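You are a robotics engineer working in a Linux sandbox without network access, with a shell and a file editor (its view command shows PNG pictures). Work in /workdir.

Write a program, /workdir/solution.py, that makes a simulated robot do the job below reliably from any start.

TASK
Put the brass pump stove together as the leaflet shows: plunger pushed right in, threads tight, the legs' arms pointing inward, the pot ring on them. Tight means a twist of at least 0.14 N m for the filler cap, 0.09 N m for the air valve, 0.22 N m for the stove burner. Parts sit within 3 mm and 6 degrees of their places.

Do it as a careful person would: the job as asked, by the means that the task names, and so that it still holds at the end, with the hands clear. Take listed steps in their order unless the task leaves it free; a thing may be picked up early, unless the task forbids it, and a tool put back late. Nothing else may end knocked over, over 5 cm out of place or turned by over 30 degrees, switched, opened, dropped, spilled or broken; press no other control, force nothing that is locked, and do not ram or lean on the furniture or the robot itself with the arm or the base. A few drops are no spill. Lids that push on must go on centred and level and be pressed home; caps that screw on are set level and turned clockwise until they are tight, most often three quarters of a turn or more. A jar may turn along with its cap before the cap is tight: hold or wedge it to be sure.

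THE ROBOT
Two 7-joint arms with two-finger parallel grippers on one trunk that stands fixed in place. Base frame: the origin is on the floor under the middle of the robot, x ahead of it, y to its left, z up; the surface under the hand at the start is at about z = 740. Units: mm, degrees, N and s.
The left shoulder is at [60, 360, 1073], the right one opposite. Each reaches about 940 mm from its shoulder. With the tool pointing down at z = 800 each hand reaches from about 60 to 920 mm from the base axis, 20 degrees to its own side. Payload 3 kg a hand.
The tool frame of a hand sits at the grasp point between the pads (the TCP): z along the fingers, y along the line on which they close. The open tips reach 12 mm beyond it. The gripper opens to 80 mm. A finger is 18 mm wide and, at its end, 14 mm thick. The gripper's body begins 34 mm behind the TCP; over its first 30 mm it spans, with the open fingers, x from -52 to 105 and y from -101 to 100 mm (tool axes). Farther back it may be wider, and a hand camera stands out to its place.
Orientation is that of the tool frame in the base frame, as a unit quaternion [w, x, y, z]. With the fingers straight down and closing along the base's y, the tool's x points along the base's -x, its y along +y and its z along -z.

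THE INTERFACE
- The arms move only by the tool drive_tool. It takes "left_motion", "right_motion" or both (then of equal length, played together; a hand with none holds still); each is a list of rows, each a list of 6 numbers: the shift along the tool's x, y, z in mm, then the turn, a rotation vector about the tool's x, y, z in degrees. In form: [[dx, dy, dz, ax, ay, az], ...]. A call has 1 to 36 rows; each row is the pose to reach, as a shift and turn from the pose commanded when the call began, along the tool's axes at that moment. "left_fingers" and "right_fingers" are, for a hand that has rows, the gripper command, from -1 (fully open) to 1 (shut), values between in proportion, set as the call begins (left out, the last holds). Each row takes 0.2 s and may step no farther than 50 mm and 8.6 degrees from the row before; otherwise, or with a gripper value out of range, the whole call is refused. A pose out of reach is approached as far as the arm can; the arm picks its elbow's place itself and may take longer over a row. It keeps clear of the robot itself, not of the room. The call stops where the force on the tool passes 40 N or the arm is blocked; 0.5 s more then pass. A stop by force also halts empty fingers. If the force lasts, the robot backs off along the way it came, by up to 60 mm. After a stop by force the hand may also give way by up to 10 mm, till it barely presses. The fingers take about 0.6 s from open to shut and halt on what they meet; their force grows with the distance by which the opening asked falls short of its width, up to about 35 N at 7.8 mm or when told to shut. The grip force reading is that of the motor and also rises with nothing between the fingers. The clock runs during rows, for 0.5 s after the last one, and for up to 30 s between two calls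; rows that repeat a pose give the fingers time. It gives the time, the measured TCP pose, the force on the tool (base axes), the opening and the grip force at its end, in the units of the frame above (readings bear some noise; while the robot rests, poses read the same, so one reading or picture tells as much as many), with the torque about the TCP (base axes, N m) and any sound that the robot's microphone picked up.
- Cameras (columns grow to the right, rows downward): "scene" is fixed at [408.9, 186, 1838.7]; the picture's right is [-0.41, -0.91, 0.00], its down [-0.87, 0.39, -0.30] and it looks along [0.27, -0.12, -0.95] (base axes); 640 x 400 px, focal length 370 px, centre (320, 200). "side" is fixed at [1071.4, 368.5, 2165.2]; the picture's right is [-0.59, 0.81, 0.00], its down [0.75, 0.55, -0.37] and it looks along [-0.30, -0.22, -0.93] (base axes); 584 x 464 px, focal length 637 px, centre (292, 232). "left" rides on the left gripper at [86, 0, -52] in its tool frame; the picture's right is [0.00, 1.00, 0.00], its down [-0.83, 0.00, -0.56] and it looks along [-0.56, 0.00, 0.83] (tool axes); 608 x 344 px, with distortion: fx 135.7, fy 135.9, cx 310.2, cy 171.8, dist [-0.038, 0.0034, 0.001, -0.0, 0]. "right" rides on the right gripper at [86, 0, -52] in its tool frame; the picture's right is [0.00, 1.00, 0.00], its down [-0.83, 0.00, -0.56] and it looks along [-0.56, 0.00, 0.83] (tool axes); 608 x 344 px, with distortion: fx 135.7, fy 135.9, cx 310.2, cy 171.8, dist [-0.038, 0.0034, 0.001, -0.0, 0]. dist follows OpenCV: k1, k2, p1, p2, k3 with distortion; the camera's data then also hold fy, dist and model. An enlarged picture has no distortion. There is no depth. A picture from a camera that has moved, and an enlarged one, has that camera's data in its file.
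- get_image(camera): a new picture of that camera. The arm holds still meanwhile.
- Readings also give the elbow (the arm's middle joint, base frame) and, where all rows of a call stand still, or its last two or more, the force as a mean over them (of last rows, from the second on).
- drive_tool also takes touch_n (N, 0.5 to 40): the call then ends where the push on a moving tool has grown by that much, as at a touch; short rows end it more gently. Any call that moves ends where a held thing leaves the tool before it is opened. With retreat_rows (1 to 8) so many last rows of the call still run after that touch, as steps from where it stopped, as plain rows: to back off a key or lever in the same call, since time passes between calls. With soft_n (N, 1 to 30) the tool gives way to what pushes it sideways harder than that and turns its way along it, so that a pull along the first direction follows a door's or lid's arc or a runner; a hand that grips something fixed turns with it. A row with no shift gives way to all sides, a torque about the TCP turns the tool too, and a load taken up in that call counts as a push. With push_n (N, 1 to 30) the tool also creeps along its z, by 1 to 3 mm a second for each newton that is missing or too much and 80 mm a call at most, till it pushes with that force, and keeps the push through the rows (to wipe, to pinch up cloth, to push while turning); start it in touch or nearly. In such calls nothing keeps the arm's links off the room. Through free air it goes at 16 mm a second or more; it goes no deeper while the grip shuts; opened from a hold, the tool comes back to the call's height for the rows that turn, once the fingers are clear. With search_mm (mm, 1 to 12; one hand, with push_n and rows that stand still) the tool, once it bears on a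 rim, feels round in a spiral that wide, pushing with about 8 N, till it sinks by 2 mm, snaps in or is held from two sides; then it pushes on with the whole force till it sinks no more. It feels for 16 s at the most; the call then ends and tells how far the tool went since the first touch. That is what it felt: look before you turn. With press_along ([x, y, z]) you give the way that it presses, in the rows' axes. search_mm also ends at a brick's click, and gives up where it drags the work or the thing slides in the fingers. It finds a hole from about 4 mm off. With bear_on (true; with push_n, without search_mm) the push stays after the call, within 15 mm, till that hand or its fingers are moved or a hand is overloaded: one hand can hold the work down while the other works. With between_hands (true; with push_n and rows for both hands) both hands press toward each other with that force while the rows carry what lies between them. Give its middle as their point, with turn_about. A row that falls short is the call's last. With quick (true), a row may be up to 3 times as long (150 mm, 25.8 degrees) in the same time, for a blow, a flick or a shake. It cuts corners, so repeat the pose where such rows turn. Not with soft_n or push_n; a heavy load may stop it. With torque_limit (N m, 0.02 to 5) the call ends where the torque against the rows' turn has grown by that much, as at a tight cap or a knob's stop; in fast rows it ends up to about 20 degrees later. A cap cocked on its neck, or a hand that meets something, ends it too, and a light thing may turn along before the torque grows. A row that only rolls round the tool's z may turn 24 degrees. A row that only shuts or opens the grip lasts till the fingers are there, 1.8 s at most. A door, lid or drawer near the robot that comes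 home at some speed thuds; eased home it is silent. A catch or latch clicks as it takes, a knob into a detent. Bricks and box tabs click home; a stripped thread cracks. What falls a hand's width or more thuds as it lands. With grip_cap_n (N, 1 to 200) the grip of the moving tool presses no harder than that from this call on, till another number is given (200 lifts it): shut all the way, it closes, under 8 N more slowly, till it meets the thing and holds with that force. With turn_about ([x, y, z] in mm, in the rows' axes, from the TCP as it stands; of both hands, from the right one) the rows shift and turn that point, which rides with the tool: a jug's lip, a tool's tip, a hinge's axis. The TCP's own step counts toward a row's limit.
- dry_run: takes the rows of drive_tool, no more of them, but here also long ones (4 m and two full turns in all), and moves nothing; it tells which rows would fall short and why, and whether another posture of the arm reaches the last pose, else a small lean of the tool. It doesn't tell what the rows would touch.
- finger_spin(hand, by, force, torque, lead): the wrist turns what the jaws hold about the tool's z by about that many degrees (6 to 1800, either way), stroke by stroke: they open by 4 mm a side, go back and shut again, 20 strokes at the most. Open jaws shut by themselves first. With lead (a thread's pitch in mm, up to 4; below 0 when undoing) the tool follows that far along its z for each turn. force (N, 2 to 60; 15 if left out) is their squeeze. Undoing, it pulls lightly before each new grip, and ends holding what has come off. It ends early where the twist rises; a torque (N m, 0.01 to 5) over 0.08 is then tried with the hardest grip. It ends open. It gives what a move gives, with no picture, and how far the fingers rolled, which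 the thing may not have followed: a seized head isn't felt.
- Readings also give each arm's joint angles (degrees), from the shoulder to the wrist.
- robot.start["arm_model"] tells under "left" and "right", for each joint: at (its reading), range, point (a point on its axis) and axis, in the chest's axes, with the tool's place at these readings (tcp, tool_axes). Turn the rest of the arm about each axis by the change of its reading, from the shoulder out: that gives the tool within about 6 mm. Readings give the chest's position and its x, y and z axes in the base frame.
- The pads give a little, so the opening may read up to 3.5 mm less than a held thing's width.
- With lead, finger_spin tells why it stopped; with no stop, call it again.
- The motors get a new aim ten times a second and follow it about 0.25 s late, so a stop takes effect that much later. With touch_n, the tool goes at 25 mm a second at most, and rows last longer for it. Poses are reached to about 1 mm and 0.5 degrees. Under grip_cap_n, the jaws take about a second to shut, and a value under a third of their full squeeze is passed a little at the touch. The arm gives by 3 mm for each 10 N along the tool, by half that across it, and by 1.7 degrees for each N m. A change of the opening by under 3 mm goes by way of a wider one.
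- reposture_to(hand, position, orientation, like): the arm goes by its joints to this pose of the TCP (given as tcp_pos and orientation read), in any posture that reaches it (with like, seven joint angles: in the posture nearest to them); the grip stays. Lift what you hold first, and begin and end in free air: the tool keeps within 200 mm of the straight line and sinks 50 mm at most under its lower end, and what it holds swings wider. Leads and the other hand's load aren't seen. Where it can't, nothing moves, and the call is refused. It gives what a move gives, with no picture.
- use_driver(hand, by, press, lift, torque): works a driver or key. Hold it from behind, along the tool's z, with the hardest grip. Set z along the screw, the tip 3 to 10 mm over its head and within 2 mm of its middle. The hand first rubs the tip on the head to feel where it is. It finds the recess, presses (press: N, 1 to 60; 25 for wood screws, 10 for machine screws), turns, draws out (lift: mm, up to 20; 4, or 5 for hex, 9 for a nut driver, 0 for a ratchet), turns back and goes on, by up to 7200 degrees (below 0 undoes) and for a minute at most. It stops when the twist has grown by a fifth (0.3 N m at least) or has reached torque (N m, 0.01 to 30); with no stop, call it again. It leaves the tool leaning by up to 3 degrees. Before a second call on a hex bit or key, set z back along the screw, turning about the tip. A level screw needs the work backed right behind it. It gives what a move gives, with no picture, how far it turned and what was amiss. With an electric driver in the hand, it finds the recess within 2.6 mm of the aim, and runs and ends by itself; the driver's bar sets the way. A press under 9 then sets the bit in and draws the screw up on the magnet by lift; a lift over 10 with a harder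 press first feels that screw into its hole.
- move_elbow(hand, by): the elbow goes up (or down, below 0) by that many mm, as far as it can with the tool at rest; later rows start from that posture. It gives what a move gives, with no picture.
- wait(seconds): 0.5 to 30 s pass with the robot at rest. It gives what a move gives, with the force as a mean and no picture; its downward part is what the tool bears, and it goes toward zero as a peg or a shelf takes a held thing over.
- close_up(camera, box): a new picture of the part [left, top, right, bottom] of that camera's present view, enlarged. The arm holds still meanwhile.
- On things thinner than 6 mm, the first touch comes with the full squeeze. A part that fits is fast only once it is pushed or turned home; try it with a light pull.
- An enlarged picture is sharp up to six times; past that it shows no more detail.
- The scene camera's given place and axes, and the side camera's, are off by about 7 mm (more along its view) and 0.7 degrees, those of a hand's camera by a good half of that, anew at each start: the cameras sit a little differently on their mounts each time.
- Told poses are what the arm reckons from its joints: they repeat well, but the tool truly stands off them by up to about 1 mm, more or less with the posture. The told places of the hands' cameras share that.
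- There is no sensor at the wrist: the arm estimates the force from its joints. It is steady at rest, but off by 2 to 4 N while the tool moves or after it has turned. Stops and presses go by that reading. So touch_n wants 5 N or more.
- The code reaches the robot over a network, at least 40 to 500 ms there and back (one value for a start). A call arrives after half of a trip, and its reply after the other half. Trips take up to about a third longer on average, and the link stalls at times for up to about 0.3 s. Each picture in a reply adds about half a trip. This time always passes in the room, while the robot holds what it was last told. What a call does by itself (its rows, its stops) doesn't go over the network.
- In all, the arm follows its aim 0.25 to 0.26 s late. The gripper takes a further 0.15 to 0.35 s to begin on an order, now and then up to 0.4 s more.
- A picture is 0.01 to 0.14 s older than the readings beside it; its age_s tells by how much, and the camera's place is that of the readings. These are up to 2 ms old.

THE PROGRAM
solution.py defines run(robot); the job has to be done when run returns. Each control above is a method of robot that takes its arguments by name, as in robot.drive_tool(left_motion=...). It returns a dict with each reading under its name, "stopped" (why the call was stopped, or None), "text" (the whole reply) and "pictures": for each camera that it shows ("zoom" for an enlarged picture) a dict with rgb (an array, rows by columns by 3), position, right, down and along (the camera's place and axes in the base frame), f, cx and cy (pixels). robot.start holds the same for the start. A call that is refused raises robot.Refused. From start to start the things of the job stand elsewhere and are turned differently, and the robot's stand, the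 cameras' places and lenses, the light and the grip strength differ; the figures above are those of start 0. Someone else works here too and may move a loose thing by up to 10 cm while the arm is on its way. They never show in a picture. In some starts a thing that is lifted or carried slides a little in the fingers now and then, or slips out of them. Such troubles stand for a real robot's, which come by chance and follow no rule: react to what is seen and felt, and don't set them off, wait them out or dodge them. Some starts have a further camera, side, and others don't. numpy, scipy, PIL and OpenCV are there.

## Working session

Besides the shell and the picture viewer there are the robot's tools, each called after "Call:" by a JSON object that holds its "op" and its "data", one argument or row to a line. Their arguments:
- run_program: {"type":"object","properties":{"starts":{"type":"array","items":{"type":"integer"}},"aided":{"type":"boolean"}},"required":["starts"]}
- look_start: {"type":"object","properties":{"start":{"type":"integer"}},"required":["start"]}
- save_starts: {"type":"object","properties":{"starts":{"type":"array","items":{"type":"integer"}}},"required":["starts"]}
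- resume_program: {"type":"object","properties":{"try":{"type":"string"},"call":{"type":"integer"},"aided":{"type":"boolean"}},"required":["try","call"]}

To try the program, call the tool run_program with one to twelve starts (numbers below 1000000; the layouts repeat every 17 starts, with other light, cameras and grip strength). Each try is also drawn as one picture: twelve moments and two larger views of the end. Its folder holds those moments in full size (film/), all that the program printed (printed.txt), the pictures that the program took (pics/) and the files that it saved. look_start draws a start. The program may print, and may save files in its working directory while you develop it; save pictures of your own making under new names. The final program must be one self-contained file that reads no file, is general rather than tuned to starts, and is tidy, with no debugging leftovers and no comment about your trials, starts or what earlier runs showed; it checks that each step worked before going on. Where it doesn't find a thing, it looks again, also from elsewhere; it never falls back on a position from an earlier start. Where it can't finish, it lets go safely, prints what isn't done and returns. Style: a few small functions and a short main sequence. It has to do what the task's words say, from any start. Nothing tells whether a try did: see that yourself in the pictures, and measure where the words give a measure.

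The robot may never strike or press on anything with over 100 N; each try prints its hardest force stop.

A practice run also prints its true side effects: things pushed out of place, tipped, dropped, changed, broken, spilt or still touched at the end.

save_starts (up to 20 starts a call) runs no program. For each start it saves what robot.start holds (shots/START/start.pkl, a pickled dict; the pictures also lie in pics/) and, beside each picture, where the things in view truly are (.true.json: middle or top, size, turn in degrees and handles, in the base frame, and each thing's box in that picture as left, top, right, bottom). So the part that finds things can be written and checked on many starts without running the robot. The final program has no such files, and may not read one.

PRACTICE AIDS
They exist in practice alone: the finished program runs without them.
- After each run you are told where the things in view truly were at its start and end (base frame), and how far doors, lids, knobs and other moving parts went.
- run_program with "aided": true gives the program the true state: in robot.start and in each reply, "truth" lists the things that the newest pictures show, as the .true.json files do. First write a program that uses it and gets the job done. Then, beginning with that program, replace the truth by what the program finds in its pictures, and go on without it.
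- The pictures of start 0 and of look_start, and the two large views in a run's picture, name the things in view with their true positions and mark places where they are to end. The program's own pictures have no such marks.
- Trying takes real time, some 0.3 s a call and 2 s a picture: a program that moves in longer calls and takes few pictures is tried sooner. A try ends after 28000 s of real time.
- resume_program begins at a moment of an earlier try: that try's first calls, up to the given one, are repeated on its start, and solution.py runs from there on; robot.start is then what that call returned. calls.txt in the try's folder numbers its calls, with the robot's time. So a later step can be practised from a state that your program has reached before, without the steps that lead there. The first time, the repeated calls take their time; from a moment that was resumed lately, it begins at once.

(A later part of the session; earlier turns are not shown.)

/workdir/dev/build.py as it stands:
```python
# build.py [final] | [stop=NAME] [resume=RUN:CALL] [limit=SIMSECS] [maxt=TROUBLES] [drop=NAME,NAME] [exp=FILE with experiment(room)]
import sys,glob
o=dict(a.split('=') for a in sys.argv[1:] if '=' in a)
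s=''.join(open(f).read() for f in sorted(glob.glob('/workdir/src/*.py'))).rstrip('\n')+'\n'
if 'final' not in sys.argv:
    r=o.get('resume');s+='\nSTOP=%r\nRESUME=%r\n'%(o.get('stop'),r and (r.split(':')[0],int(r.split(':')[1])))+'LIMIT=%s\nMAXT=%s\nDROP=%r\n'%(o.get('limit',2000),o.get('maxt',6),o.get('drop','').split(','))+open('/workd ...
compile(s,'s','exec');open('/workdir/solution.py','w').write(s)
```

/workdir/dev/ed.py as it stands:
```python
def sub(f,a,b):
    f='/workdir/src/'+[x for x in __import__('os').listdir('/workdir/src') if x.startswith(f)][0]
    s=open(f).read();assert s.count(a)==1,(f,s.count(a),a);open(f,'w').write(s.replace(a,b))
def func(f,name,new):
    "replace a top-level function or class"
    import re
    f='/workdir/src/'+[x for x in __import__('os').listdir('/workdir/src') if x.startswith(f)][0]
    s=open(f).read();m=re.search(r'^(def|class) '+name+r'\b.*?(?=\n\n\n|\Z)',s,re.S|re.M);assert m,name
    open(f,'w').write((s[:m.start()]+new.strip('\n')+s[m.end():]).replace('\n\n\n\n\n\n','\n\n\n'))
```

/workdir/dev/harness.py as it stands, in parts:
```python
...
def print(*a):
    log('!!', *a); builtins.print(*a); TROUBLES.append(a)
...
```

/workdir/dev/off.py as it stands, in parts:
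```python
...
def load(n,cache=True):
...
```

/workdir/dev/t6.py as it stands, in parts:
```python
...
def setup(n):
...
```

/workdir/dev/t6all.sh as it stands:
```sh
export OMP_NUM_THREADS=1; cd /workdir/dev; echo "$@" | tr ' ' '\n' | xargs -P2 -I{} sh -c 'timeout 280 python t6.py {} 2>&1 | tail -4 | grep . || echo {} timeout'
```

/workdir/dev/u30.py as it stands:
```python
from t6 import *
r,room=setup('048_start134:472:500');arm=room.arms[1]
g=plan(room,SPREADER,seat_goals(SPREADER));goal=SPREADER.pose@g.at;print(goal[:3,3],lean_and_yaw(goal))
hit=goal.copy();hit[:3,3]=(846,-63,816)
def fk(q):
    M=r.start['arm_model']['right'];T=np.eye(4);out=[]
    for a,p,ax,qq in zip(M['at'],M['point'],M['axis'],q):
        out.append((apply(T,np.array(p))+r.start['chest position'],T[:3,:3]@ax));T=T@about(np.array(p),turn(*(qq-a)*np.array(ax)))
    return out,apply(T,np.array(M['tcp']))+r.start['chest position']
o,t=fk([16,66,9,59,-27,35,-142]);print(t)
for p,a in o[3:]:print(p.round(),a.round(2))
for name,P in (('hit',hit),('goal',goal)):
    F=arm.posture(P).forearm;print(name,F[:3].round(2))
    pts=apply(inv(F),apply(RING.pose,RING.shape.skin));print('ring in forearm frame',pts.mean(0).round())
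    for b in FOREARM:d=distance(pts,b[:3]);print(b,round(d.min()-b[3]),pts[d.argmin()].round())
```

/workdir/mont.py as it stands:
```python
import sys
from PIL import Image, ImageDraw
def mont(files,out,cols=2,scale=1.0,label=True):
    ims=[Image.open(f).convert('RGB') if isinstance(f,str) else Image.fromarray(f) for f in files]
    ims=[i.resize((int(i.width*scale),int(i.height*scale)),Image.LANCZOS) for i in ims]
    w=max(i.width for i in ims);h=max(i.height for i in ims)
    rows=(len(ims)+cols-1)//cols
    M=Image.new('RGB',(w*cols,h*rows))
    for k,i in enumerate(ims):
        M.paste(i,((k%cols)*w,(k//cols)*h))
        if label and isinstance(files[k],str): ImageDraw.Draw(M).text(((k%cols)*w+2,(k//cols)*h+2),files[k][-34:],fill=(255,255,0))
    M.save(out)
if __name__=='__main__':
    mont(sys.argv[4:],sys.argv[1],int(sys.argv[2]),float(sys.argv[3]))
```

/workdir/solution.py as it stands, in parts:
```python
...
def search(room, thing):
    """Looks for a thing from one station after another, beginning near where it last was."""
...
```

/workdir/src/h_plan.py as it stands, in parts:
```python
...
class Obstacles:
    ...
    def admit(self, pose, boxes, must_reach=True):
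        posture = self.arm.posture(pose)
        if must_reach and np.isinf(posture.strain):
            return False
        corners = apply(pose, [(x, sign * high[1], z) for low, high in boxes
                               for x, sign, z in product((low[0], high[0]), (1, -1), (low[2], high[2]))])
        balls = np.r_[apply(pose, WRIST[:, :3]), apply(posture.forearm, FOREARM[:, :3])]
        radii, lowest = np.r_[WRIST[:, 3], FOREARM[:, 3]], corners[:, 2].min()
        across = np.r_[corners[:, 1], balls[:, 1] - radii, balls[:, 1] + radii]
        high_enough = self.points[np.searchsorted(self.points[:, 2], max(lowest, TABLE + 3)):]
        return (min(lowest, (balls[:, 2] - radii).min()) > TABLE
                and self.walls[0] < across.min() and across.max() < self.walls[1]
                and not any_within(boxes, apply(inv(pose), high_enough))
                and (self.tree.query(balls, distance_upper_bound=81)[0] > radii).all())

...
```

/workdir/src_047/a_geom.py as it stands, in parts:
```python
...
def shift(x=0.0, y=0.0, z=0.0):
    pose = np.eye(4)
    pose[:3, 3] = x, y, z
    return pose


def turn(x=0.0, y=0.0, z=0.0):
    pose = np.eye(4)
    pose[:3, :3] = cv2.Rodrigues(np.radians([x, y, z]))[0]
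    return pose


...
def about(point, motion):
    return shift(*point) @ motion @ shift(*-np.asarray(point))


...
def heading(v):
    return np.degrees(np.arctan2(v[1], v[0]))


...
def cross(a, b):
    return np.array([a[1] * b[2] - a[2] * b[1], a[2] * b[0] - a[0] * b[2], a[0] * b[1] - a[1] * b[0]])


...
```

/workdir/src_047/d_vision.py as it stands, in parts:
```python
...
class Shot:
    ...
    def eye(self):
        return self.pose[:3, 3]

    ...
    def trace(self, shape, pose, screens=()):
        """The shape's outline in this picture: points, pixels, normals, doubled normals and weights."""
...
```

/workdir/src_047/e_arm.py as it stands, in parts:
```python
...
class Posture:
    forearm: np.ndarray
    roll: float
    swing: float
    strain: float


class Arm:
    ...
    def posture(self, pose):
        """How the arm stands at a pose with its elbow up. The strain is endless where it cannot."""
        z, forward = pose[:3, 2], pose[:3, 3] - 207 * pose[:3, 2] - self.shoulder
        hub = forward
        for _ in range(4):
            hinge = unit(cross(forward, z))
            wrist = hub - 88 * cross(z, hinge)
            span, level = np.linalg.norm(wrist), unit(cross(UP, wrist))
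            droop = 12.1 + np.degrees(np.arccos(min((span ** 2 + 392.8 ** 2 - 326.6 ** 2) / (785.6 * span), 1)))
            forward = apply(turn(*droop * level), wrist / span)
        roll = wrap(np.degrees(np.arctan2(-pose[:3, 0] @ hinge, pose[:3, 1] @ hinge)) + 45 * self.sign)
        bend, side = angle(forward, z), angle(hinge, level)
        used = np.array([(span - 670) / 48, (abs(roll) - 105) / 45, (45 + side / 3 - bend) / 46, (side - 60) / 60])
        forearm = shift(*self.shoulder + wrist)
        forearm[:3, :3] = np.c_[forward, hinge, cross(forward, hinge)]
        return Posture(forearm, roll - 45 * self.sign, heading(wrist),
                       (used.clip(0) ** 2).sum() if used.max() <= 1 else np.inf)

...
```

```bash
cd /workdir/dev; cut -c1-170 ../runs/047_start124/log.txt; grep -B3 -A2 forearm ../runs/039_start37/log.txt | cut -c1-170; sed -i 's/^g=plan.*/goal=SPREADER.pose@shift(-1.5,0,16.7)@turn(y=-24)@upright(0,0,0,180);print(SPREADER.pose.round(1))/' u30.py; OMP_NUM_THREADS=1 python u30.py
```

```text
#56 55s   inspect tank True sh 0.59/0.59/0.59 [866.   -1.3 798. ] tilt0 yaw-78 d1 
#61 69s   inspect pot ring True sh 0.72/0.71/0.71 [811.1 280.2 768.7] tilt0 yaw30 d1 
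#66 84s   inspect flame ring True sh 0.81/0.81/0.80 [ 707.8 -200.8  761. ] tilt0 yaw-0 d1 
#71 102s   inspect spirit dish True sh 0.80/0.79/0.79 [619.  251.3 753.9] tilt23 yaw-82 d1 
#75 119s   inspect burner True sh 0.67/0.60/0.60 [659.3   1.2 759.8] tilt72 yaw-23 d0 
#80 133s   inspect flame spreader True sh 0.77/0.72/0.72 [692.9 -62.1 748.5] tilt0 yaw0 d1 
#85 145s   inspect filler cap True sh 0.72/0.66/0.66 [595.6 373.  751. ] tilt0 yaw0 d1 
#89 153s   inspect air valve True sh 0.74/0.71/0.71 [752.8 431.  753.8] tilt0 yaw-102 d0 
#89 153s STEP place_tank tank cpu83 real491
#89 153s  take burner left [  45.   -17.9 -114.3] at [ 0.   2.1 49.2] open63 cost8.0
#92 173s    sight burner sh 0.61/0.61 d [ 0.2 -0.3  0. ] [ 0.  -0.  -0.2] 
#94 178s    width 47.0
#97 187s    sight_load burner sh 0.17/0.50 d [ 0.3  0.1 -5.5] [ 0.7  0.6 -0. ] 
#99 190s    stop stopped in row 4 (left hand): the arm was blocked (forearm on something out
#99 190s    lower short 7.4 [-17.2 -17.6 -45.5] F [0.8, -0.4, -2.1]
#107 204s   inspect burner True sh 0.67/0.66/0.65 [658.1 489.3 773.9] tilt0 yaw45 d7 
#107 204s  take flame spreader right [-0. -0. 30.] at [-0. -0. 17.] open48 cost0.0
#111 232s    sight flame spreader sh 0.60/0.60 d [0.2 0.2 0. ] [0.  0.  0.2] 
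#443 653s    the right arm was stopped on its way
#450 663s   inspect flame spreader True sh 0.73/0.71/0.71 [ 686.8 -360.2  748.5] tilt0 yaw0 d0 ERR[-0.2 -0.2  0.5] tilt 0/0
#450 663s  take flame spreader right [ 0.   0.  60.3] at [-0. -0. 17.] open48 cost0.7
#452 670s    stop stopped in row 10 (right hand): the arm was blocked (forearm on something o
#452 670s    the right arm was stopped on its way
#454 673s STEP drop pump plunger
[[  1.    0.    0.  865.1]
 [ -0.    1.    0.  -62.7]
 [ -0.   -0.    1.  740. ]
 [  0.    0.    0.    1. ]]
[847.26 -61.75 816.62]
[ 366. -259. 1127.] [-0.33  0.93  0.14]
[ 700. -116.  978.] [ 0.75  0.35 -0.56]
[ 700. -116.  978.] [-0.56  0.79 -0.24]
[807. -62. 908.] [ 0.4   0.01 -0.91]
hit [[   0.76   -0.5     0.42  694.56]
 [   0.3     0.84    0.46 -111.14]
 [  -0.58   -0.22    0.78  975.19]]
ring in forearm frame [ 54. 112. -27.]
[ 0  0  0 70] 31 [ 47.  85. -28.]
[  0 -75   0  75] 94 [ 48.  84. -27.]
[-80 -65   0  68] 129 [ 40.  88. -33.]
[-160  -40    0   70] 168 [ 34.  94. -35.]
[-240    0    0   72] 218 [ 29. 102. -36.]
[-320    0    0   72] 293 [ 28. 104. -36.]
goal [[   0.8    -0.47    0.37  710.28]
 [   0.31    0.86    0.4  -107.52]
 [  -0.51   -0.21    0.84  915.04]]
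ring in forearm frame [  4. 104.   7.]
[ 0  0  0 70] 7 [ 1. 76. 10.]
[  0 -75   0  75] 76 [ 1. 76. 10.]
[-80 -65   0  68] 93 [-9. 79.  5.]
[-160  -40    0   70] 121 [-16.  85.   2.]
[-240    0    0   72] 166 [-21.  93.   1.]
[-320    0    0   72] 241 [-22.  95.   1.]
```

```bash
cd /workdir; grep -E '^(9[2-9]|10[0-3]) ' runs/047_start124/trace.txt | cut -d']' -f1-3; ls runs/048_start134/film runs/047_start124 | tr '\n' ' '; python - <<'EOF'
import pickle
d=pickle.load(open('/workdir/runs/047_start124/ck89.pkl','rb'));print(d['room']['walls'])
EOF
grep -B3 forearm runs/034_start11/log.txt | cut -c1-150 | head -8; grep -E '^(443|452) ' runs/039_start37/trace.txt | cut -c1-200
```

```text
93 drive_tool [654 -13 766] [ 44  65  -1  65 -45  77 -50] [ 294  140 1131
94 drive_tool [654 -13 766] [ 44  65  -1  65 -45  77 -50] [ 294  140 1131
95 drive_tool [654 -12 811] [ 43  59  -1  69 -45  78 -52] [ 289  145 1163
96 drive_tool [653 492 821] [-53  38  37 122   1  17 -70] [ 246  526 1284
98 drive_tool [655 493 803] [-52  40  36 121   0  15 -71] [ 254  532 1271
99 drive_tool [656 491 803] [-50  39  34 121   6  15 -75] [ 259  523 1274
100 drive_tool [655 491 803] [-50  39  34 121   6  15 -75] [ 259  523 1275
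101 drive_tool [642 504 844] [-56  33  39 125   8  19 -77] [ 231  517 1303
102 drive_tool [642 504 844] [-56  33  39 125   8  19 -77] [ 231  517 1303
103 move_elbow [642 504 843] [-30  27  15 122  39  24 -98] [ 256  450 1318
runs/047_start124: ck89.pkl log.txt pics printed.txt s0056.pkl s0061.pkl s0066.pkl s0071.pkl s0075.pkl s0080.pkl s0085.pkl s0089.pkl s0092.pkl s0097.pkl s0107.pkl s0111.pkl solution.py trace.txt v0056.jpg v0061.jpg v0066.jpg v0071.jpg v0075.jpg v0080.jpg v0085.jpg v0089.jpg v0092.jpg v0097.jpg v0107.jpg v0111.jpg  runs/048_start134/film: 00_0s.png 01_36s.png 02_87s.png 03_153s.png 04_238s.png 05_307s.png 06_424s.png 07_529s.png 08_732s.png 09_1005s.png 10_1136s.png 11_1292s.png [-624.  644.]
#304 548s   inspect air valve True sh 0.69/0.56/0.48 [872.3  64.  753.8] tilt0 yaw14 d0 ERR[-0.7 -1.  -0.2] tilt 0/0 yaw0.3
#304 548s  take air valve left [   7.4  -29.1 -165.7] at [-1.8  0.  27.1] open20 cost10.9
#308 560s    sight air valve sh 0.61/0.61 d [-0.3 -0.4  0. ] [ 0.   0.  -1.1] ERR[-1.  -1.3 -0.2] tilt 0/0 yaw-0.8
#309 563s    stop stopped in row 8 (left hand): the arm was blocked (forearm on something out
--
#321 585s   inspect air valve True sh 0.69/0.58/0.51 [872.7  64.  753.8] tilt0 yaw15 d1 ERR[-0.3 -1.  -0.2] tilt 0/0 yaw0.6
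#321 585s  take air valve left [   7.5  -29.  -165.4] at [-1.8  0.  27.1] open20 cost11.0
#325 597s    sight air valve sh 0.60/0.60 d [-0.4 -0.2  0. ] [-0.  -0.  -0.2] ERR[-0.7 -1.2 -0.2] tilt 0/0 yaw0.4
443 drive_tool [ 570  349 1121] [ -2  -8   3 121   1  68   1] [  96  357 1398] [ 687 -359  907] [-17  26  18 110 -11  46 -53] [ 268 -397 1322]
452 drive_tool [ 570  349 1121] [ -2  -8   3 121   1  68   1] [  96  357 1398] [ 687 -352  804] [-13  37  14 109 -14  36 -48] [ 313 -397 1276]
```

View /workdir/start0/pics/000_side.png

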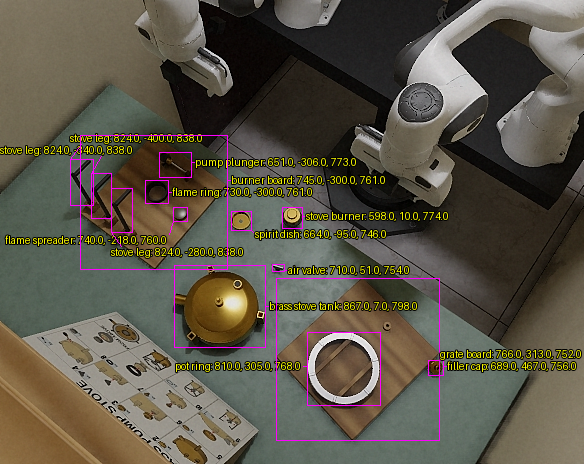

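```bash
cd /workdir; python mont.py v/fa.png 2 1 runs/048_start134/film/11_1292s.png runs/048_start134/film/10_1136s.png runs/048_start134/film/01_36s.png runs/048_start134/film/08_732s.png; python - <<'EOF'
import pickle,numpy as np
s=pickle.load(open('/workdir/shots/0/start.pkl','rb'))
for h in('left','right'):
    M=s['arm_model'][h];print(h,M['range'])
    for p,a in zip(M['point'],M['axis']):print(np.round(p),np.round(a,2))
EOF
grep -h "forearm" runs/048_start134/printed.txt runs/048_start134/calls.txt | head -3
```

```text
left [[-164.0, 164.0], [-99.0, 99.0], [-164.0, 164.0], [6.0, 174.0], [-164.0, 164.0], [-33.0, 179.0], [-209.0, 119.0]]
[ 60. 360.   0.] [ 0.  0. -1.]
[ 60. 360.   0.] [0.26 0.97 0.  ]
[  7. 374. 311.] [ 0.17 -0.04 -0.98]
[ 83. 345. 325.] [0.35 0.94 0.02]
[419. 222. 165.] [-0.76  0.27  0.59]
[419. 222. 165.] [ 0.34  0.94 -0.  ]
[502. 192.  58.] [0. 0. 1.]
right [[-164.0, 164.0], [-99.0, 99.0], [-164.0, 164.0], [6.0, 174.0], [-164.0, 164.0], [-33.0, 179.0], [-209.0, 119.0]]
[  60. -360.    0.] [0. 0. 1.]
[  60. -360.    0.] [-0.12  0.99  0.  ]
[  38. -363.  315.] [-0.07 -0.01  1.  ]
[ 119. -346.  321.] [-0.2   0.98 -0.01]
[ 492. -270.  227.] [ 0.88  0.18 -0.44]
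[ 492. -270.  227.] [-0.2   0.98  0.  ]
[ 579. -252.  120.] [-0.  0. -1.]
```

View /workdir/v/fa.png

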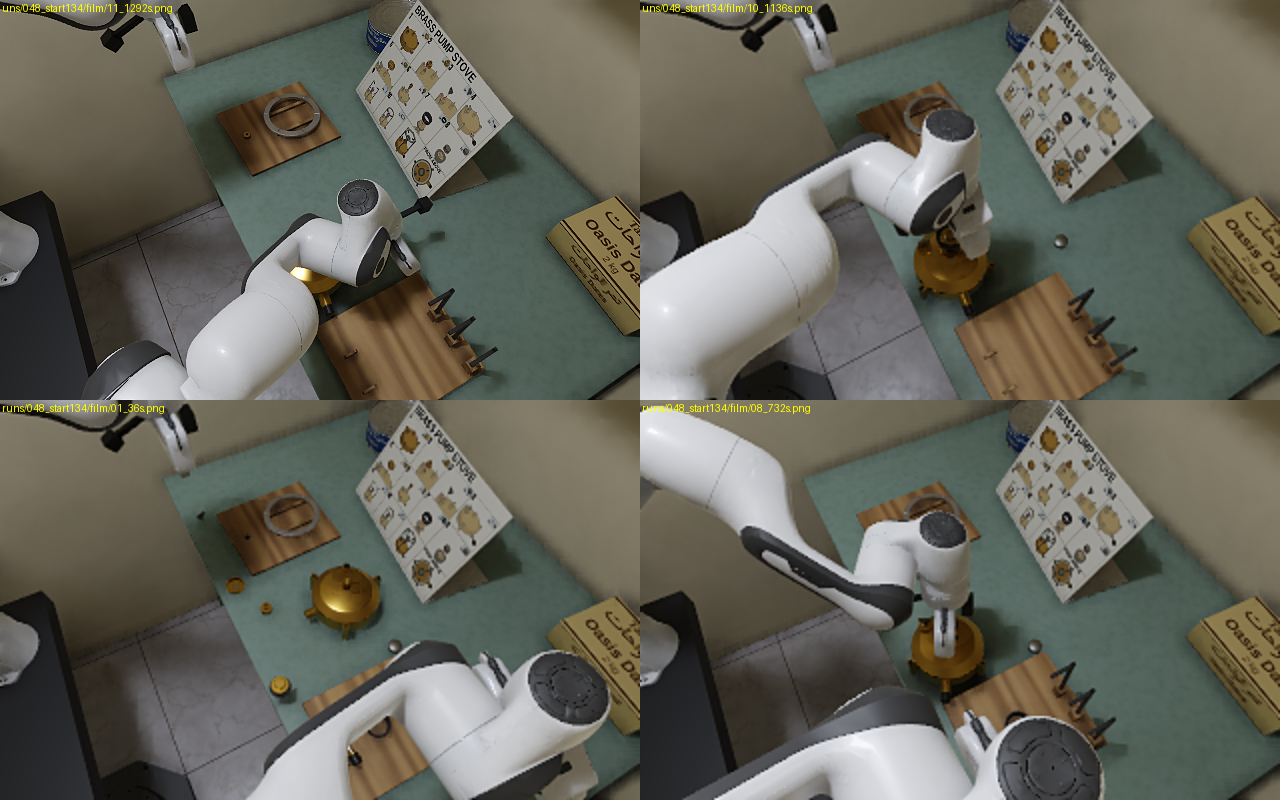

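```bash
cd /workdir/dev; python - <<'EOF'
from ed import *
sub('e','''    forearm: np.ndarray
    roll: float''','''    forearm: np.ndarray
    elbow: np.ndarray
    roll: float''')
sub('e','''        forearm[:3, :3] = np.c_[forward, hinge, cross(forward, hinge)]
        return Posture(forearm, roll - 45 * self.sign, heading(wrist),''','''        forearm[:3, :3] = np.c_[forward, self.sign * hinge, cross(forward, hinge)]
        # With the wrist bent far in, the robot lets the elbow lean over along with the tool.
        elbow = self.shoulder + wrist - 330 * forward - 300 * np.clip(1.5 * used[2], 0, 1) * (z @ level) * level
        return Posture(forearm, elbow, roll - 45 * self.sign, heading(wrist),''')
sub('h','''balls[:, 1] - radii, balls[:, 1] + radii]''','''balls[:, 1] - radii, balls[:, 1] + radii, posture.elbow[1] + 125 * self.arm.sign]''')
EOF
cat > u31.py <<'EOF'
from t6 import *
import re
r,room=setup('0');rows=[]
def fk(side,q):
    M=r.start['arm_model'][side];T=np.eye(4)
    for a,p,ax,qq in zip(M['at'],M['point'],M['axis'],q):T=T@about(np.array(p),turn(*(qq-a)*np.array(ax)))
    P=shift(*M['tcp']);P[:3,:3]=np.array(M['tool_axes']).T
    return shift(*r.start['chest position'])@T@P
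seen=set()
for f in glob.glob('../runs/04[3467]_*/trace.txt'):
    for l in open(f):
        v=[np.array(x.split(),float) for x in re.findall(r'\[([^\]]*)\]',l)]
        for a,(t,q,e) in zip(room.arms,(v[:3],v[3:])):
            k=(a.side,*(q//3))
            if k in seen or abs(t[1])<250 and abs(e[1])<440:continue
            seen.add(k);P=fk(a.side,q);rows.append((a.sign*e[1],a.sign*a.posture(P).elbow[1],*t,*q[4:6],int(f.split('start')[1].split('/')[0]),int(l.split()[0])))
R=np.array(rows);print(len(R),np.percentile(R[:,0]-R[:,1],[1,10,50,90,99]).round())
print(R[np.argsort(-R[:,0])[:14]].round().astype(int));print(R[np.argsort(-R[:,1])[:10]].round().astype(int))
EOF
OMP_NUM_THREADS=1 python u31.py; sh t6all.sh 048_start134:472:500 046_start113:421 2 4 11 14 15 9
```

```text
1808 [-84. -44.  -7.  19.  53.]
[[532 536 655 493 803   0  15 124  98]
 [526 537 653 492 821   1  17 124  96]
 [523 540 656 491 803   6  15 124  99]
 [517 547 642 504 844   8  19 124 101]
 [503 508 801 474 827  -3  31 115 101]
 [496 500 814 462 795  -4  30 115  98]
 [495 502 814 461 788  -4  30 115  99]
 [494 505 800 475 826   2  31 132 101]
 [491 490 818 462 821  -4  33 115  96]
 [491 498 624 478 796  14  40 107  98]
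 [490 504 813 463 794  -1  30  98  98]
 [489 499 815 461 789  -1  30  98  99]
 [489 490 624 496 830  15  45 107 101]
 [485 504 814 462 794   1  30 132  98]]
[[517 547 642 504 844   8  19 124 101]
 [450 546 642 504 843  39  24 124 103]
 [523 540 656 491 803   6  15 124  99]
 [526 537 653 492 821   1  17 124  96]
 [532 536 655 493 803   0  15 124  98]
 [503 508 801 474 827  -3  31 115 101]
 [479 508 800 475 826  10  31 132 103]
 [454 507 801 474 827  20  32 115 103]
 [482 505 802 475 827   7  31  98 103]
 [494 505 800 475 826   2  31 132 101]]
046_start113:421 cpu21 sim221 boar:R (715,-370) spre:R^35>^36 boar:R (745,-250) 1:R^8>^5 2:R^8>^5 3:R pot:L^7>
048_start134:472:500 cpu34 sim214 tank:L spre:R^35>^35 1:R^5>^6 2:R^8>^5 3:R pot:L>
4 cpu40 sim746 tank:L tank:R tank:L cap:L valv:L^23>^24 plun:R dish:L burn:R^35>^35 ring:R spre:L^25>^5 1:R^7>^5 2:R^7>^6 3:R^7>^5 pot:L>
2 cpu72 sim913 burn:R>(736,-484,-45) tank:L^12 tank:R tank:R tank:L cap:L pot:L>(752,492,90) valv:L^29>^29 plun:R dish:L burn:R ring:R boar:R (755,-431) spre:R^17>^17 boar:R (755,-311) 1:R^13>^12 2:R^7>^5 3:R^13>^11 pot:L>
11 cpu52 sim803 tank:L tank:R cap:L^4>^6 tank:R valv:L^29>^29 plun:R dish:L burn:R^5>^6 ring:R boar:R (714,-341) spre:R^35>^35 boar:R (744,-251) 1:R^8>^6 2:R^8>^5 3:R^8>^6 pot:L^7>
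14 cpu78 sim862 tank:L tank:R tank:R tank:L cap:L^7>^24 valv:L plun:R dish:L boar:R (748,-386) burn:R^35>^35 boar:R (748,-266) ring:R spre:R>^90 spre:L^79>^12 1:R^7>^5 2:R^7>^5 3:R^7>^5 pot:L>
15 cpu64 sim820 cap:L>(704,316,45) tank:L tank:L tank:L tank:L cap:L valv:L plun:R dish:L burn:L ring:R boar:R (745,-230) spre:R^29!>^29 boar:R (745,-200) 1:R^13>^11 2:R^7>^5 3:R^7>^5 pot:L>
9 cpu70 sim840 dish:L>(768,444,45) tank:R tank:L tank:R tank:R cap:L valv:L plun:R dish:L burn:R^13>^59 ring:R spre:R>^90 spre:L^81>^11 1:R^7>^6 2:R^7>^6 3:R^7>^5 pot:L>
```

```bash
cd /workdir; awk 'length>120{print FILENAME": "FNR": "$0}' src/*.py; python dev/build.py final; cp -r src src_049; python - <<'EOF'
import ast,re
s=open('/workdir/solution.py').read();t=ast.parse(s)
names=[n.name for n in ast.walk(t) if isinstance(n,(ast.FunctionDef,ast.ClassDef))]+[a.asname or a.name for n in t.body if isinstance(n,(ast.Import,ast.ImportFrom)) for a in n.names]+[x.id for n in t.body if isinstance(n,ast.Assign) for g in n.targets for x in ast.walk(g) if isinstance(x,ast.Name)]
print('unused',[n for n in names if len(re.findall(r'\b%s\b'%n,s))<2]);print(len(s.split('\n')),'lines');print([l.strip() for l in s.split('\n') if re.search(r'open\(|print\(|pickle',l)])
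EOF
grep -n '#' solution.py | grep -v -- '-----' | cut -c1-150
```

```text
unused ['run']
2066 lines
['print(f"Trouble: {trouble}.")', 'print(f"Not done: the {part.name} is not in its place.")', 'print(f"Not done: the {part.name} is screwed down, but was not felt to be tight.")']
599:        # With the wrist bent far in, the robot lets the elbow lean over along with the tool.
1315:    # A black leg shows only faintly against the robot's black stand.
1862:        # A thread may have caught, and would lift the tank if the part were drawn back.
1885:    # Pushing down holds the tank; on the burner's flange it also adds to the fingers' grip.
1890:    # Only a tight valve pries the fingers apart.
1974:    # The legs are alike. One that has fallen goes last, into the socket that both hands reach.
```

Call:
{"op": "run_program", "data": {
  "starts": [136,137,138,139,140,141,142,143,144,145,147,149]
}}

```text
start 136: the program ran to its end; ended at 1503 s after 645 calls; force stops 0; side effects: none; picture: runs/049_start136/film.png
truly, at the start (base frame, mm): brass stove tank middle [867.0, 7.0, 798.0], turned -66.0 degrees; pump plunger middle [651.0, -306.0, 773.0], turned -180.0 degrees; spirit dish middle [664.0, -95.0, 746.0], turned -141.0 degrees; flame ring middle [730.0, -300.0, 761.0], turned -90.0 degrees; flame spreader middle [740.0, -218.0, 760.0], turned 99.0 degrees; stove leg middle [824.0, -280.0, 838.0], turned 0.0 degrees; stove leg middle [824.0, -340.0, 838.0], turned 0.0 degrees; stove leg middle [824.0, -400.0, 838.0], turned 0.0 degrees; pot ring middle [810.0, 305.0, 768.0], turned -101.0 degrees; filler cap middle [689.0, 467.0, 756.0], turned -123.0 degrees; air valve middle [710.0, 51.0, 754.0], turned 109.0 degrees;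 stove burner middle [598.0, 10.0, 774.0], turned 166.0 degrees; grate board middle [766.0, 313.0, 752.0], turned -101.0 degrees; burner board middle [745.0, -300.0, 761.0], turned -90.0 degrees
truly, at the end (base frame, mm): brass stove tank middle [661.0, -28.0, 798.0], turned -97.0 degrees; pump plunger middle [652.0, -105.0, 775.0], turned 169.0 degrees; spirit dish middle [662.0, -22.0, 846.0], turned 167.0 degrees; flame ring middle [662.0, -22.0, 898.0], turned -66.0 degrees; flame spreader middle [662.0, -22.0, 911.0], turned 123.0 degrees; stove leg middle [714.0, -62.0, 850.0], turned -37.0 degrees; stove leg middle [670.0, 43.0, 850.0], turned 83.0 degrees; stove leg middle [601.0, -48.0, 850.0], turned -157.0 degrees; pot ring middle [663.0, -23.0, 935.0], turned -38.0 degrees; filler cap middle [617.0, 11.0, 830.0], turned 153.0 degrees; air valve middle [617.0, 11.0, 847.0], turned 174.0 degrees; stove burner middle [662.0, -22.0, 877.0], turned -73.0 degrees; burner board middle [745.0, -300.0, 761.0], turned -90.0 degrees; grate board middle [766.0, 313.0, 752.0], turned -101.0 degrees
Trouble: the burner is not where it was thought to be.

start 137: the simulator could not run this start; take another

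start 138: the simulator could not run this start; take another

start 139: the program ran to its end; ended at 1258 s after 489 calls; force stops 0; side effects: none; picture: runs/049_start139/film.png
truly, at the start (base frame, mm): brass stove tank middle [811.0, 85.0, 798.0], turned 16.0 degrees; pump plunger middle [651.0, -206.0, 773.0], turned -180.0 degrees; spirit dish middle [589.0, 448.0, 746.0], turned 162.0 degrees; flame ring middle [739.0, -217.0, 761.0], turned -1.0 degrees; flame spreader middle [687.0, -360.0, 748.0], turned 146.0 degrees; stove leg middle [824.0, -180.0, 838.0], turned 0.0 degrees; stove leg middle [824.0, -240.0, 838.0], turned 0.0 degrees; stove leg middle [824.0, -300.0, 838.0], turned 0.0 degrees; pot ring middle [823.0, 357.0, 768.0], turned -87.0 degrees; filler cap middle [889.0, 226.0, 757.0], turned -2.0 degrees; air valve middle [568.0, 380.0, 754.0], turned 116.0 degrees; stove burner middle [794.0, -373.0, 774.0], turned 145.0 degrees; burner board middle [745.0, -200.0, 761.0], turned -90.0 degrees; grate board middle [778.0, 354.0, 752.0], turned -87.0 degrees
truly, at the end (base frame, mm): brass stove tank middle [652.0, 76.0, 798.0], turned -74.0 degrees; pump plunger middle [674.0, 1.0, 775.0], turned -164.0 degrees; spirit dish middle [650.0, 81.0, 846.0], turned 118.0 degrees; flame ring middle [651.0, 81.0, 898.0], turned 30.0 degrees; flame spreader middle [651.0, 82.0, 911.0], turned 117.0 degrees; stove leg middle [715.0, 66.0, 850.0], turned -14.0 degrees; stove leg middle [633.0, 144.0, 850.0], turned 106.0 degrees; stove leg middle [605.0, 35.0, 850.0], turned -134.0 degrees; pot ring middle [652.0, 81.0, 935.0], turned -14.0 degrees; filler cap middle [596.0, 95.0, 830.0], turned -61.0 degrees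; air valve middle [596.0, 95.0, 847.0], turned 151.0 degrees; stove burner middle [651.0, 81.0, 877.0], turned 103.0 degrees; grate board middle [778.0, 354.0, 752.0], turned -87.0 degrees; burner board middle [745.0, -200.0, 761.0], turned -90.0 degrees

start 140: the program ran to its end; ended at 1240 s after 519 calls; force stops 0; side effects: none; picture: runs/049_start140/film.png
truly, at the start (base frame, mm): brass stove tank middle [701.0, 39.0, 798.0], turned 138.0 degrees; pump plunger middle [651.0, -256.0, 773.0], turned -180.0 degrees; spirit dish middle [645.0, 437.0, 758.0], turned 170.0 degrees; flame ring middle [730.0, -250.0, 761.0], turned -90.0 degrees; flame spreader middle [600.0, -160.0, 755.0], turned -70.0 degrees; stove leg middle [824.0, -230.0, 838.0], turned 0.0 degrees; stove leg middle [824.0, -290.0, 838.0], turned 0.0 degrees; stove leg middle [824.0, -350.0, 838.0], turned 0.0 degrees; pot ring middle [799.0, 352.0, 768.0], turned -92.0 degrees; filler cap middle [803.0, 233.0, 763.0], turned 133.0 degrees; air valve middle [921.0, 293.0, 754.0], turned 151.0 degrees; stove burner middle [877.0, -149.0, 786.0], turned -157.0 degrees; burner board middle [745.0, -250.0, 761.0], turned -90.0 degrees; grate board middle [754.0, 354.0, 752.0], turned -92.0 degrees
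truly, at the end (base frame, mm): brass stove tank middle [693.0, 35.0, 798.0], turned -90.0 degrees; pump plunger middle [693.0, -43.0, 775.0], turned -180.0 degrees; spirit dish middle [693.0, 41.0, 846.0], turned 139.0 degrees; flame ring middle [692.0, 41.0, 898.0], turned -59.0 degrees; flame spreader middle [693.0, 40.0, 911.0], turned -78.0 degrees; stove leg middle [750.0, 8.0, 850.0], turned -30.0 degrees; stove leg middle [694.0, 105.0, 850.0], turned 90.0 degrees; stove leg middle [636.0, 7.0, 850.0], turned -150.0 degrees; pot ring middle [693.0, 40.0, 935.0], turned -31.0 degrees; filler cap middle [644.0, 68.0, 830.0], turned 164.0 degrees; air valve middle [644.0, 68.0, 847.0], turned -30.0 degrees; stove burner middle [693.0, 40.0, 877.0], turned 162.0 degrees; grate board middle [754.0, 354.0, 752.0], turned -92.0 degrees; burner board middle [745.0, -250.0, 761.0], turned -90.0 degrees

start 141: the program ran to its end; ended at 1161 s after 529 calls; force stops 0; side effects: none; picture: runs/049_start141/film.png
truly, at the start (base frame, mm): brass stove tank middle [866.0, -7.0, 798.0], turned -78.0 degrees; pump plunger middle [653.0, -304.0, 773.0], turned -175.0 degrees; spirit dish middle [618.0, 251.0, 753.0], turned -165.0 degrees; flame ring middle [707.0, -201.0, 761.0], turned -36.0 degrees; flame spreader middle [692.0, -62.0, 748.0], turned 131.0 degrees; stove leg middle [824.0, -265.0, 838.0], turned 5.0 degrees; stove leg middle [829.0, -325.0, 838.0], turned 5.0 degrees; stove leg middle [834.0, -385.0, 838.0], turned 5.0 degrees; pot ring middle [810.0, 280.0, 768.0], turned -90.0 degrees; filler cap middle [595.0, 373.0, 751.0], turned -52.0 degrees; air valve middle [752.0, 431.0, 754.0], turned 79.0 degrees; stove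 burner middle [659.0, 1.0, 760.0], turned -147.0 degrees; grate board middle [765.0, 280.0, 752.0], turned -90.0 degrees; burner board middle [747.0, -291.0, 761.0], turned -85.0 degrees
truly, at the end (base frame, mm): brass stove tank middle [686.0, -45.0, 798.0], turned -98.0 degrees; pump plunger middle [674.0, -122.0, 775.0], turned 172.0 degrees; spirit dish middle [686.0, -40.0, 846.0], turned 59.0 degrees; flame ring middle [686.0, -40.0, 898.0], turned -103.0 degrees; flame spreader middle [686.0, -40.0, 911.0], turned -176.0 degrees; stove leg middle [738.0, -80.0, 850.0], turned -38.0 degrees; stove leg middle [696.0, 25.0, 850.0], turned 82.0 degrees; stove leg middle [626.0, -64.0, 850.0], turned -158.0 degrees; pot ring middle [687.0, -40.0, 935.0], turned -98.0 degrees; filler cap middle [642.0, -5.0, 830.0], turned -105.0 degrees; air valve middle [642.0, -5.0, 847.0], turned 142.0 degrees; stove burner middle [686.0, -40.0, 877.0], turned 178.0 degrees; burner board middle [747.0, -291.0, 761.0], turned -86.0 degrees; grate board middle [765.0, 280.0, 752.0], turned -90.0 degrees

start 142: the simulator could not run this start; take another

start 143: the program ran to its end; ended at 1254 s after 540 calls; force stops 0; side effects: none; picture: runs/049_start143/film.png
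truly, at the start (base frame, mm): brass stove tank middle [865.0, 10.0, 798.0], turned -90.0 degrees; pump plunger middle [649.0, -307.0, 773.0], turned -178.0 degrees; spirit dish middle [633.0, 99.0, 746.0], turned 39.0 degrees; flame ring middle [728.0, -299.0, 761.0], turned -88.0 degrees; flame spreader middle [660.0, -77.0, 748.0], turned 142.0 degrees; stove leg middle [822.0, -276.0, 838.0], turned 2.0 degrees; stove leg middle [823.0, -336.0, 838.0], turned 2.0 degrees; stove leg middle [825.0, -396.0, 838.0], turned 2.0 degrees; pot ring middle [799.0, 288.0, 768.0], turned -90.0 degrees; filler cap middle [760.0, 155.0, 757.0], turned 71.0 degrees; air valve middle [572.0, 221.0, 754.0], turned 66.0 degrees; stove burner middle [733.0, -97.0, 774.0], turned -152.0 degrees; burner board middle [743.0, -298.0, 761.0], turned -88.0 degrees; grate board middle [754.0, 288.0, 752.0], turned -90.0 degrees
truly, at the end (base frame, mm): brass stove tank middle [674.0, -39.0, 798.0], turned -100.0 degrees; pump plunger middle [661.0, -116.0, 775.0], turned 170.0 degrees; spirit dish middle [674.0, -33.0, 846.0], turned 74.0 degrees; flame ring middle [674.0, -34.0, 898.0], turned -67.0 degrees; flame spreader middle [674.0, -34.0, 911.0], turned 118.0 degrees; stove leg middle [726.0, -76.0, 850.0], turned -39.0 degrees; stove leg middle [686.0, 32.0, 850.0], turned 80.0 degrees; stove leg middle [614.0, -56.0, 850.0], turned -160.0 degrees; pot ring middle [675.0, -35.0, 935.0], turned -40.0 degrees; filler cap middle [632.0, 2.0, 830.0], turned -65.0 degrees; air valve middle [632.0, 2.0, 847.0], turned 156.0 degrees; stove burner middle [675.0, -33.0, 877.0], turned -178.0 degrees; burner board middle [743.0, -298.0, 761.0], turned -88.0 degrees; grate board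 middle [754.0, 288.0, 752.0], turned -90.0 degrees
Trouble: the filler cap has slipped out of the fingers.

start 144: the simulator could not run this start; take another

start 145: the program ran to its end; ended at 1386 s after 589 calls; force stops 0; side effects: none; picture: runs/049_start145/film.png
truly, at the start (base frame, mm): brass stove tank middle [850.0, -20.0, 798.0], turned 31.0 degrees; pump plunger middle [651.0, -306.0, 773.0], turned -180.0 degrees; spirit dish middle [630.0, -37.0, 746.0], turned -118.0 degrees; flame ring middle [747.0, -222.0, 761.0], turned 115.0 degrees; flame spreader middle [731.0, -470.0, 748.0], turned -36.0 degrees; stove leg middle [824.0, -280.0, 838.0], turned 0.0 degrees; stove leg middle [824.0, -340.0, 838.0], turned 0.0 degrees; stove leg middle [824.0, -400.0, 838.0], turned 0.0 degrees; pot ring middle [773.0, 267.0, 768.0], turned -93.0 degrees; filler cap middle [664.0, 440.0, 751.0], turned -123.0 degrees; air valve middle [703.0, 138.0, 754.0], turned -144.0 degrees; stove burner middle [680.0, -483.0, 760.0], turned 172.0 degrees; grate board middle [728.0, 270.0, 752.0], turned -93.0 degrees; burner board middle [745.0, -300.0, 761.0], turned -90.0 degrees
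truly, at the end (base frame, mm): brass stove tank middle [683.0, -8.0, 798.0], turned -81.0 degrees; pump plunger middle [695.0, -85.0, 775.0], turned -171.0 degrees; spirit dish middle [682.0, -3.0, 846.0], turned -155.0 degrees; flame ring middle [682.0, -2.0, 898.0], turned 139.0 degrees; flame spreader middle [682.0, -3.0, 911.0], turned -90.0 degrees; stove leg middle [744.0, -27.0, 850.0], turned -21.0 degrees; stove leg middle [671.0, 63.0, 850.0], turned 99.0 degrees; stove leg middle [630.0, -44.0, 850.0], turned -141.0 degrees; pot ring middle [682.0, -3.0, 935.0], turned -21.0 degrees; filler cap middle [629.0, 18.0, 830.0], turned 142.0 degrees; air valve middle [629.0, 18.0, 847.0], turned 144.0 degrees; stove burner middle [682.0, -3.0, 877.0], turned 20.0 degrees; grate board middle [728.0, 270.0, 752.0], turned -93.0 degrees; burner board middle [745.0, -300.0, 761.0], turned -90.0 degrees
Trouble: the flame ring is not where it was thought to be.

start 147: the program ran to its end; ended at 1417 s after 563 calls; force stops 0; side effects: none; picture: runs/049_start147/film.png
truly, at the start (base frame, mm): brass stove tank middle [705.0, -2.0, 798.0], turned -3.0 degrees; pump plunger middle [651.0, -256.0, 773.0], turned -180.0 degrees; spirit dish middle [585.0, 286.0, 746.0], turned -112.0 degrees; flame ring middle [801.0, -150.0, 761.0], turned 100.0 degrees; flame spreader middle [928.0, -228.0, 748.0], turned -72.0 degrees; stove leg middle [824.0, -230.0, 838.0], turned 0.0 degrees; stove leg middle [824.0, -290.0, 838.0], turned 0.0 degrees; stove leg middle [824.0, -350.0, 838.0], turned 0.0 degrees; pot ring middle [865.0, 207.0, 756.0], turned -86.0 degrees; filler cap middle [591.0, 434.0, 751.0], turned -84.0 degrees;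 air valve middle [873.0, 65.0, 754.0], turned 14.0 degrees; stove burner middle [775.0, -402.0, 774.0], turned -162.0 degrees; burner board middle [745.0, -250.0, 761.0], turned -90.0 degrees
truly, at the end (base frame, mm): brass stove tank middle [654.0, -23.0, 798.0], turned -65.0 degrees; pump plunger middle [687.0, -94.0, 775.0], turned -163.0 degrees; spirit dish middle [651.0, -18.0, 846.0], turned -132.0 degrees; flame ring middle [651.0, -19.0, 898.0], turned 170.0 degrees; flame spreader middle [651.0, -18.0, 911.0], turned 73.0 degrees; stove leg middle [716.0, -23.0, 850.0], turned -5.0 degrees; stove leg middle [623.0, 41.0, 850.0], turned 115.0 degrees; stove leg middle [614.0, -73.0, 850.0], turned -125.0 degrees; pot ring middle [652.0, -19.0, 935.0], turned -65.0 degrees; filler cap middle [596.0, -14.0, 830.0], turned -104.0 degrees; air valve middle [596.0, -14.0, 847.0], turned 160.0 degrees; stove burner middle [651.0, -18.0, 877.0], turned 141.0 degrees; burner board middle [745.0, -254.0, 761.0], turned -91.0 degrees; grate board middle [777.0, 331.0, 752.0], turned -88.0 degrees

start 149: the simulator could not run this start; take another
```

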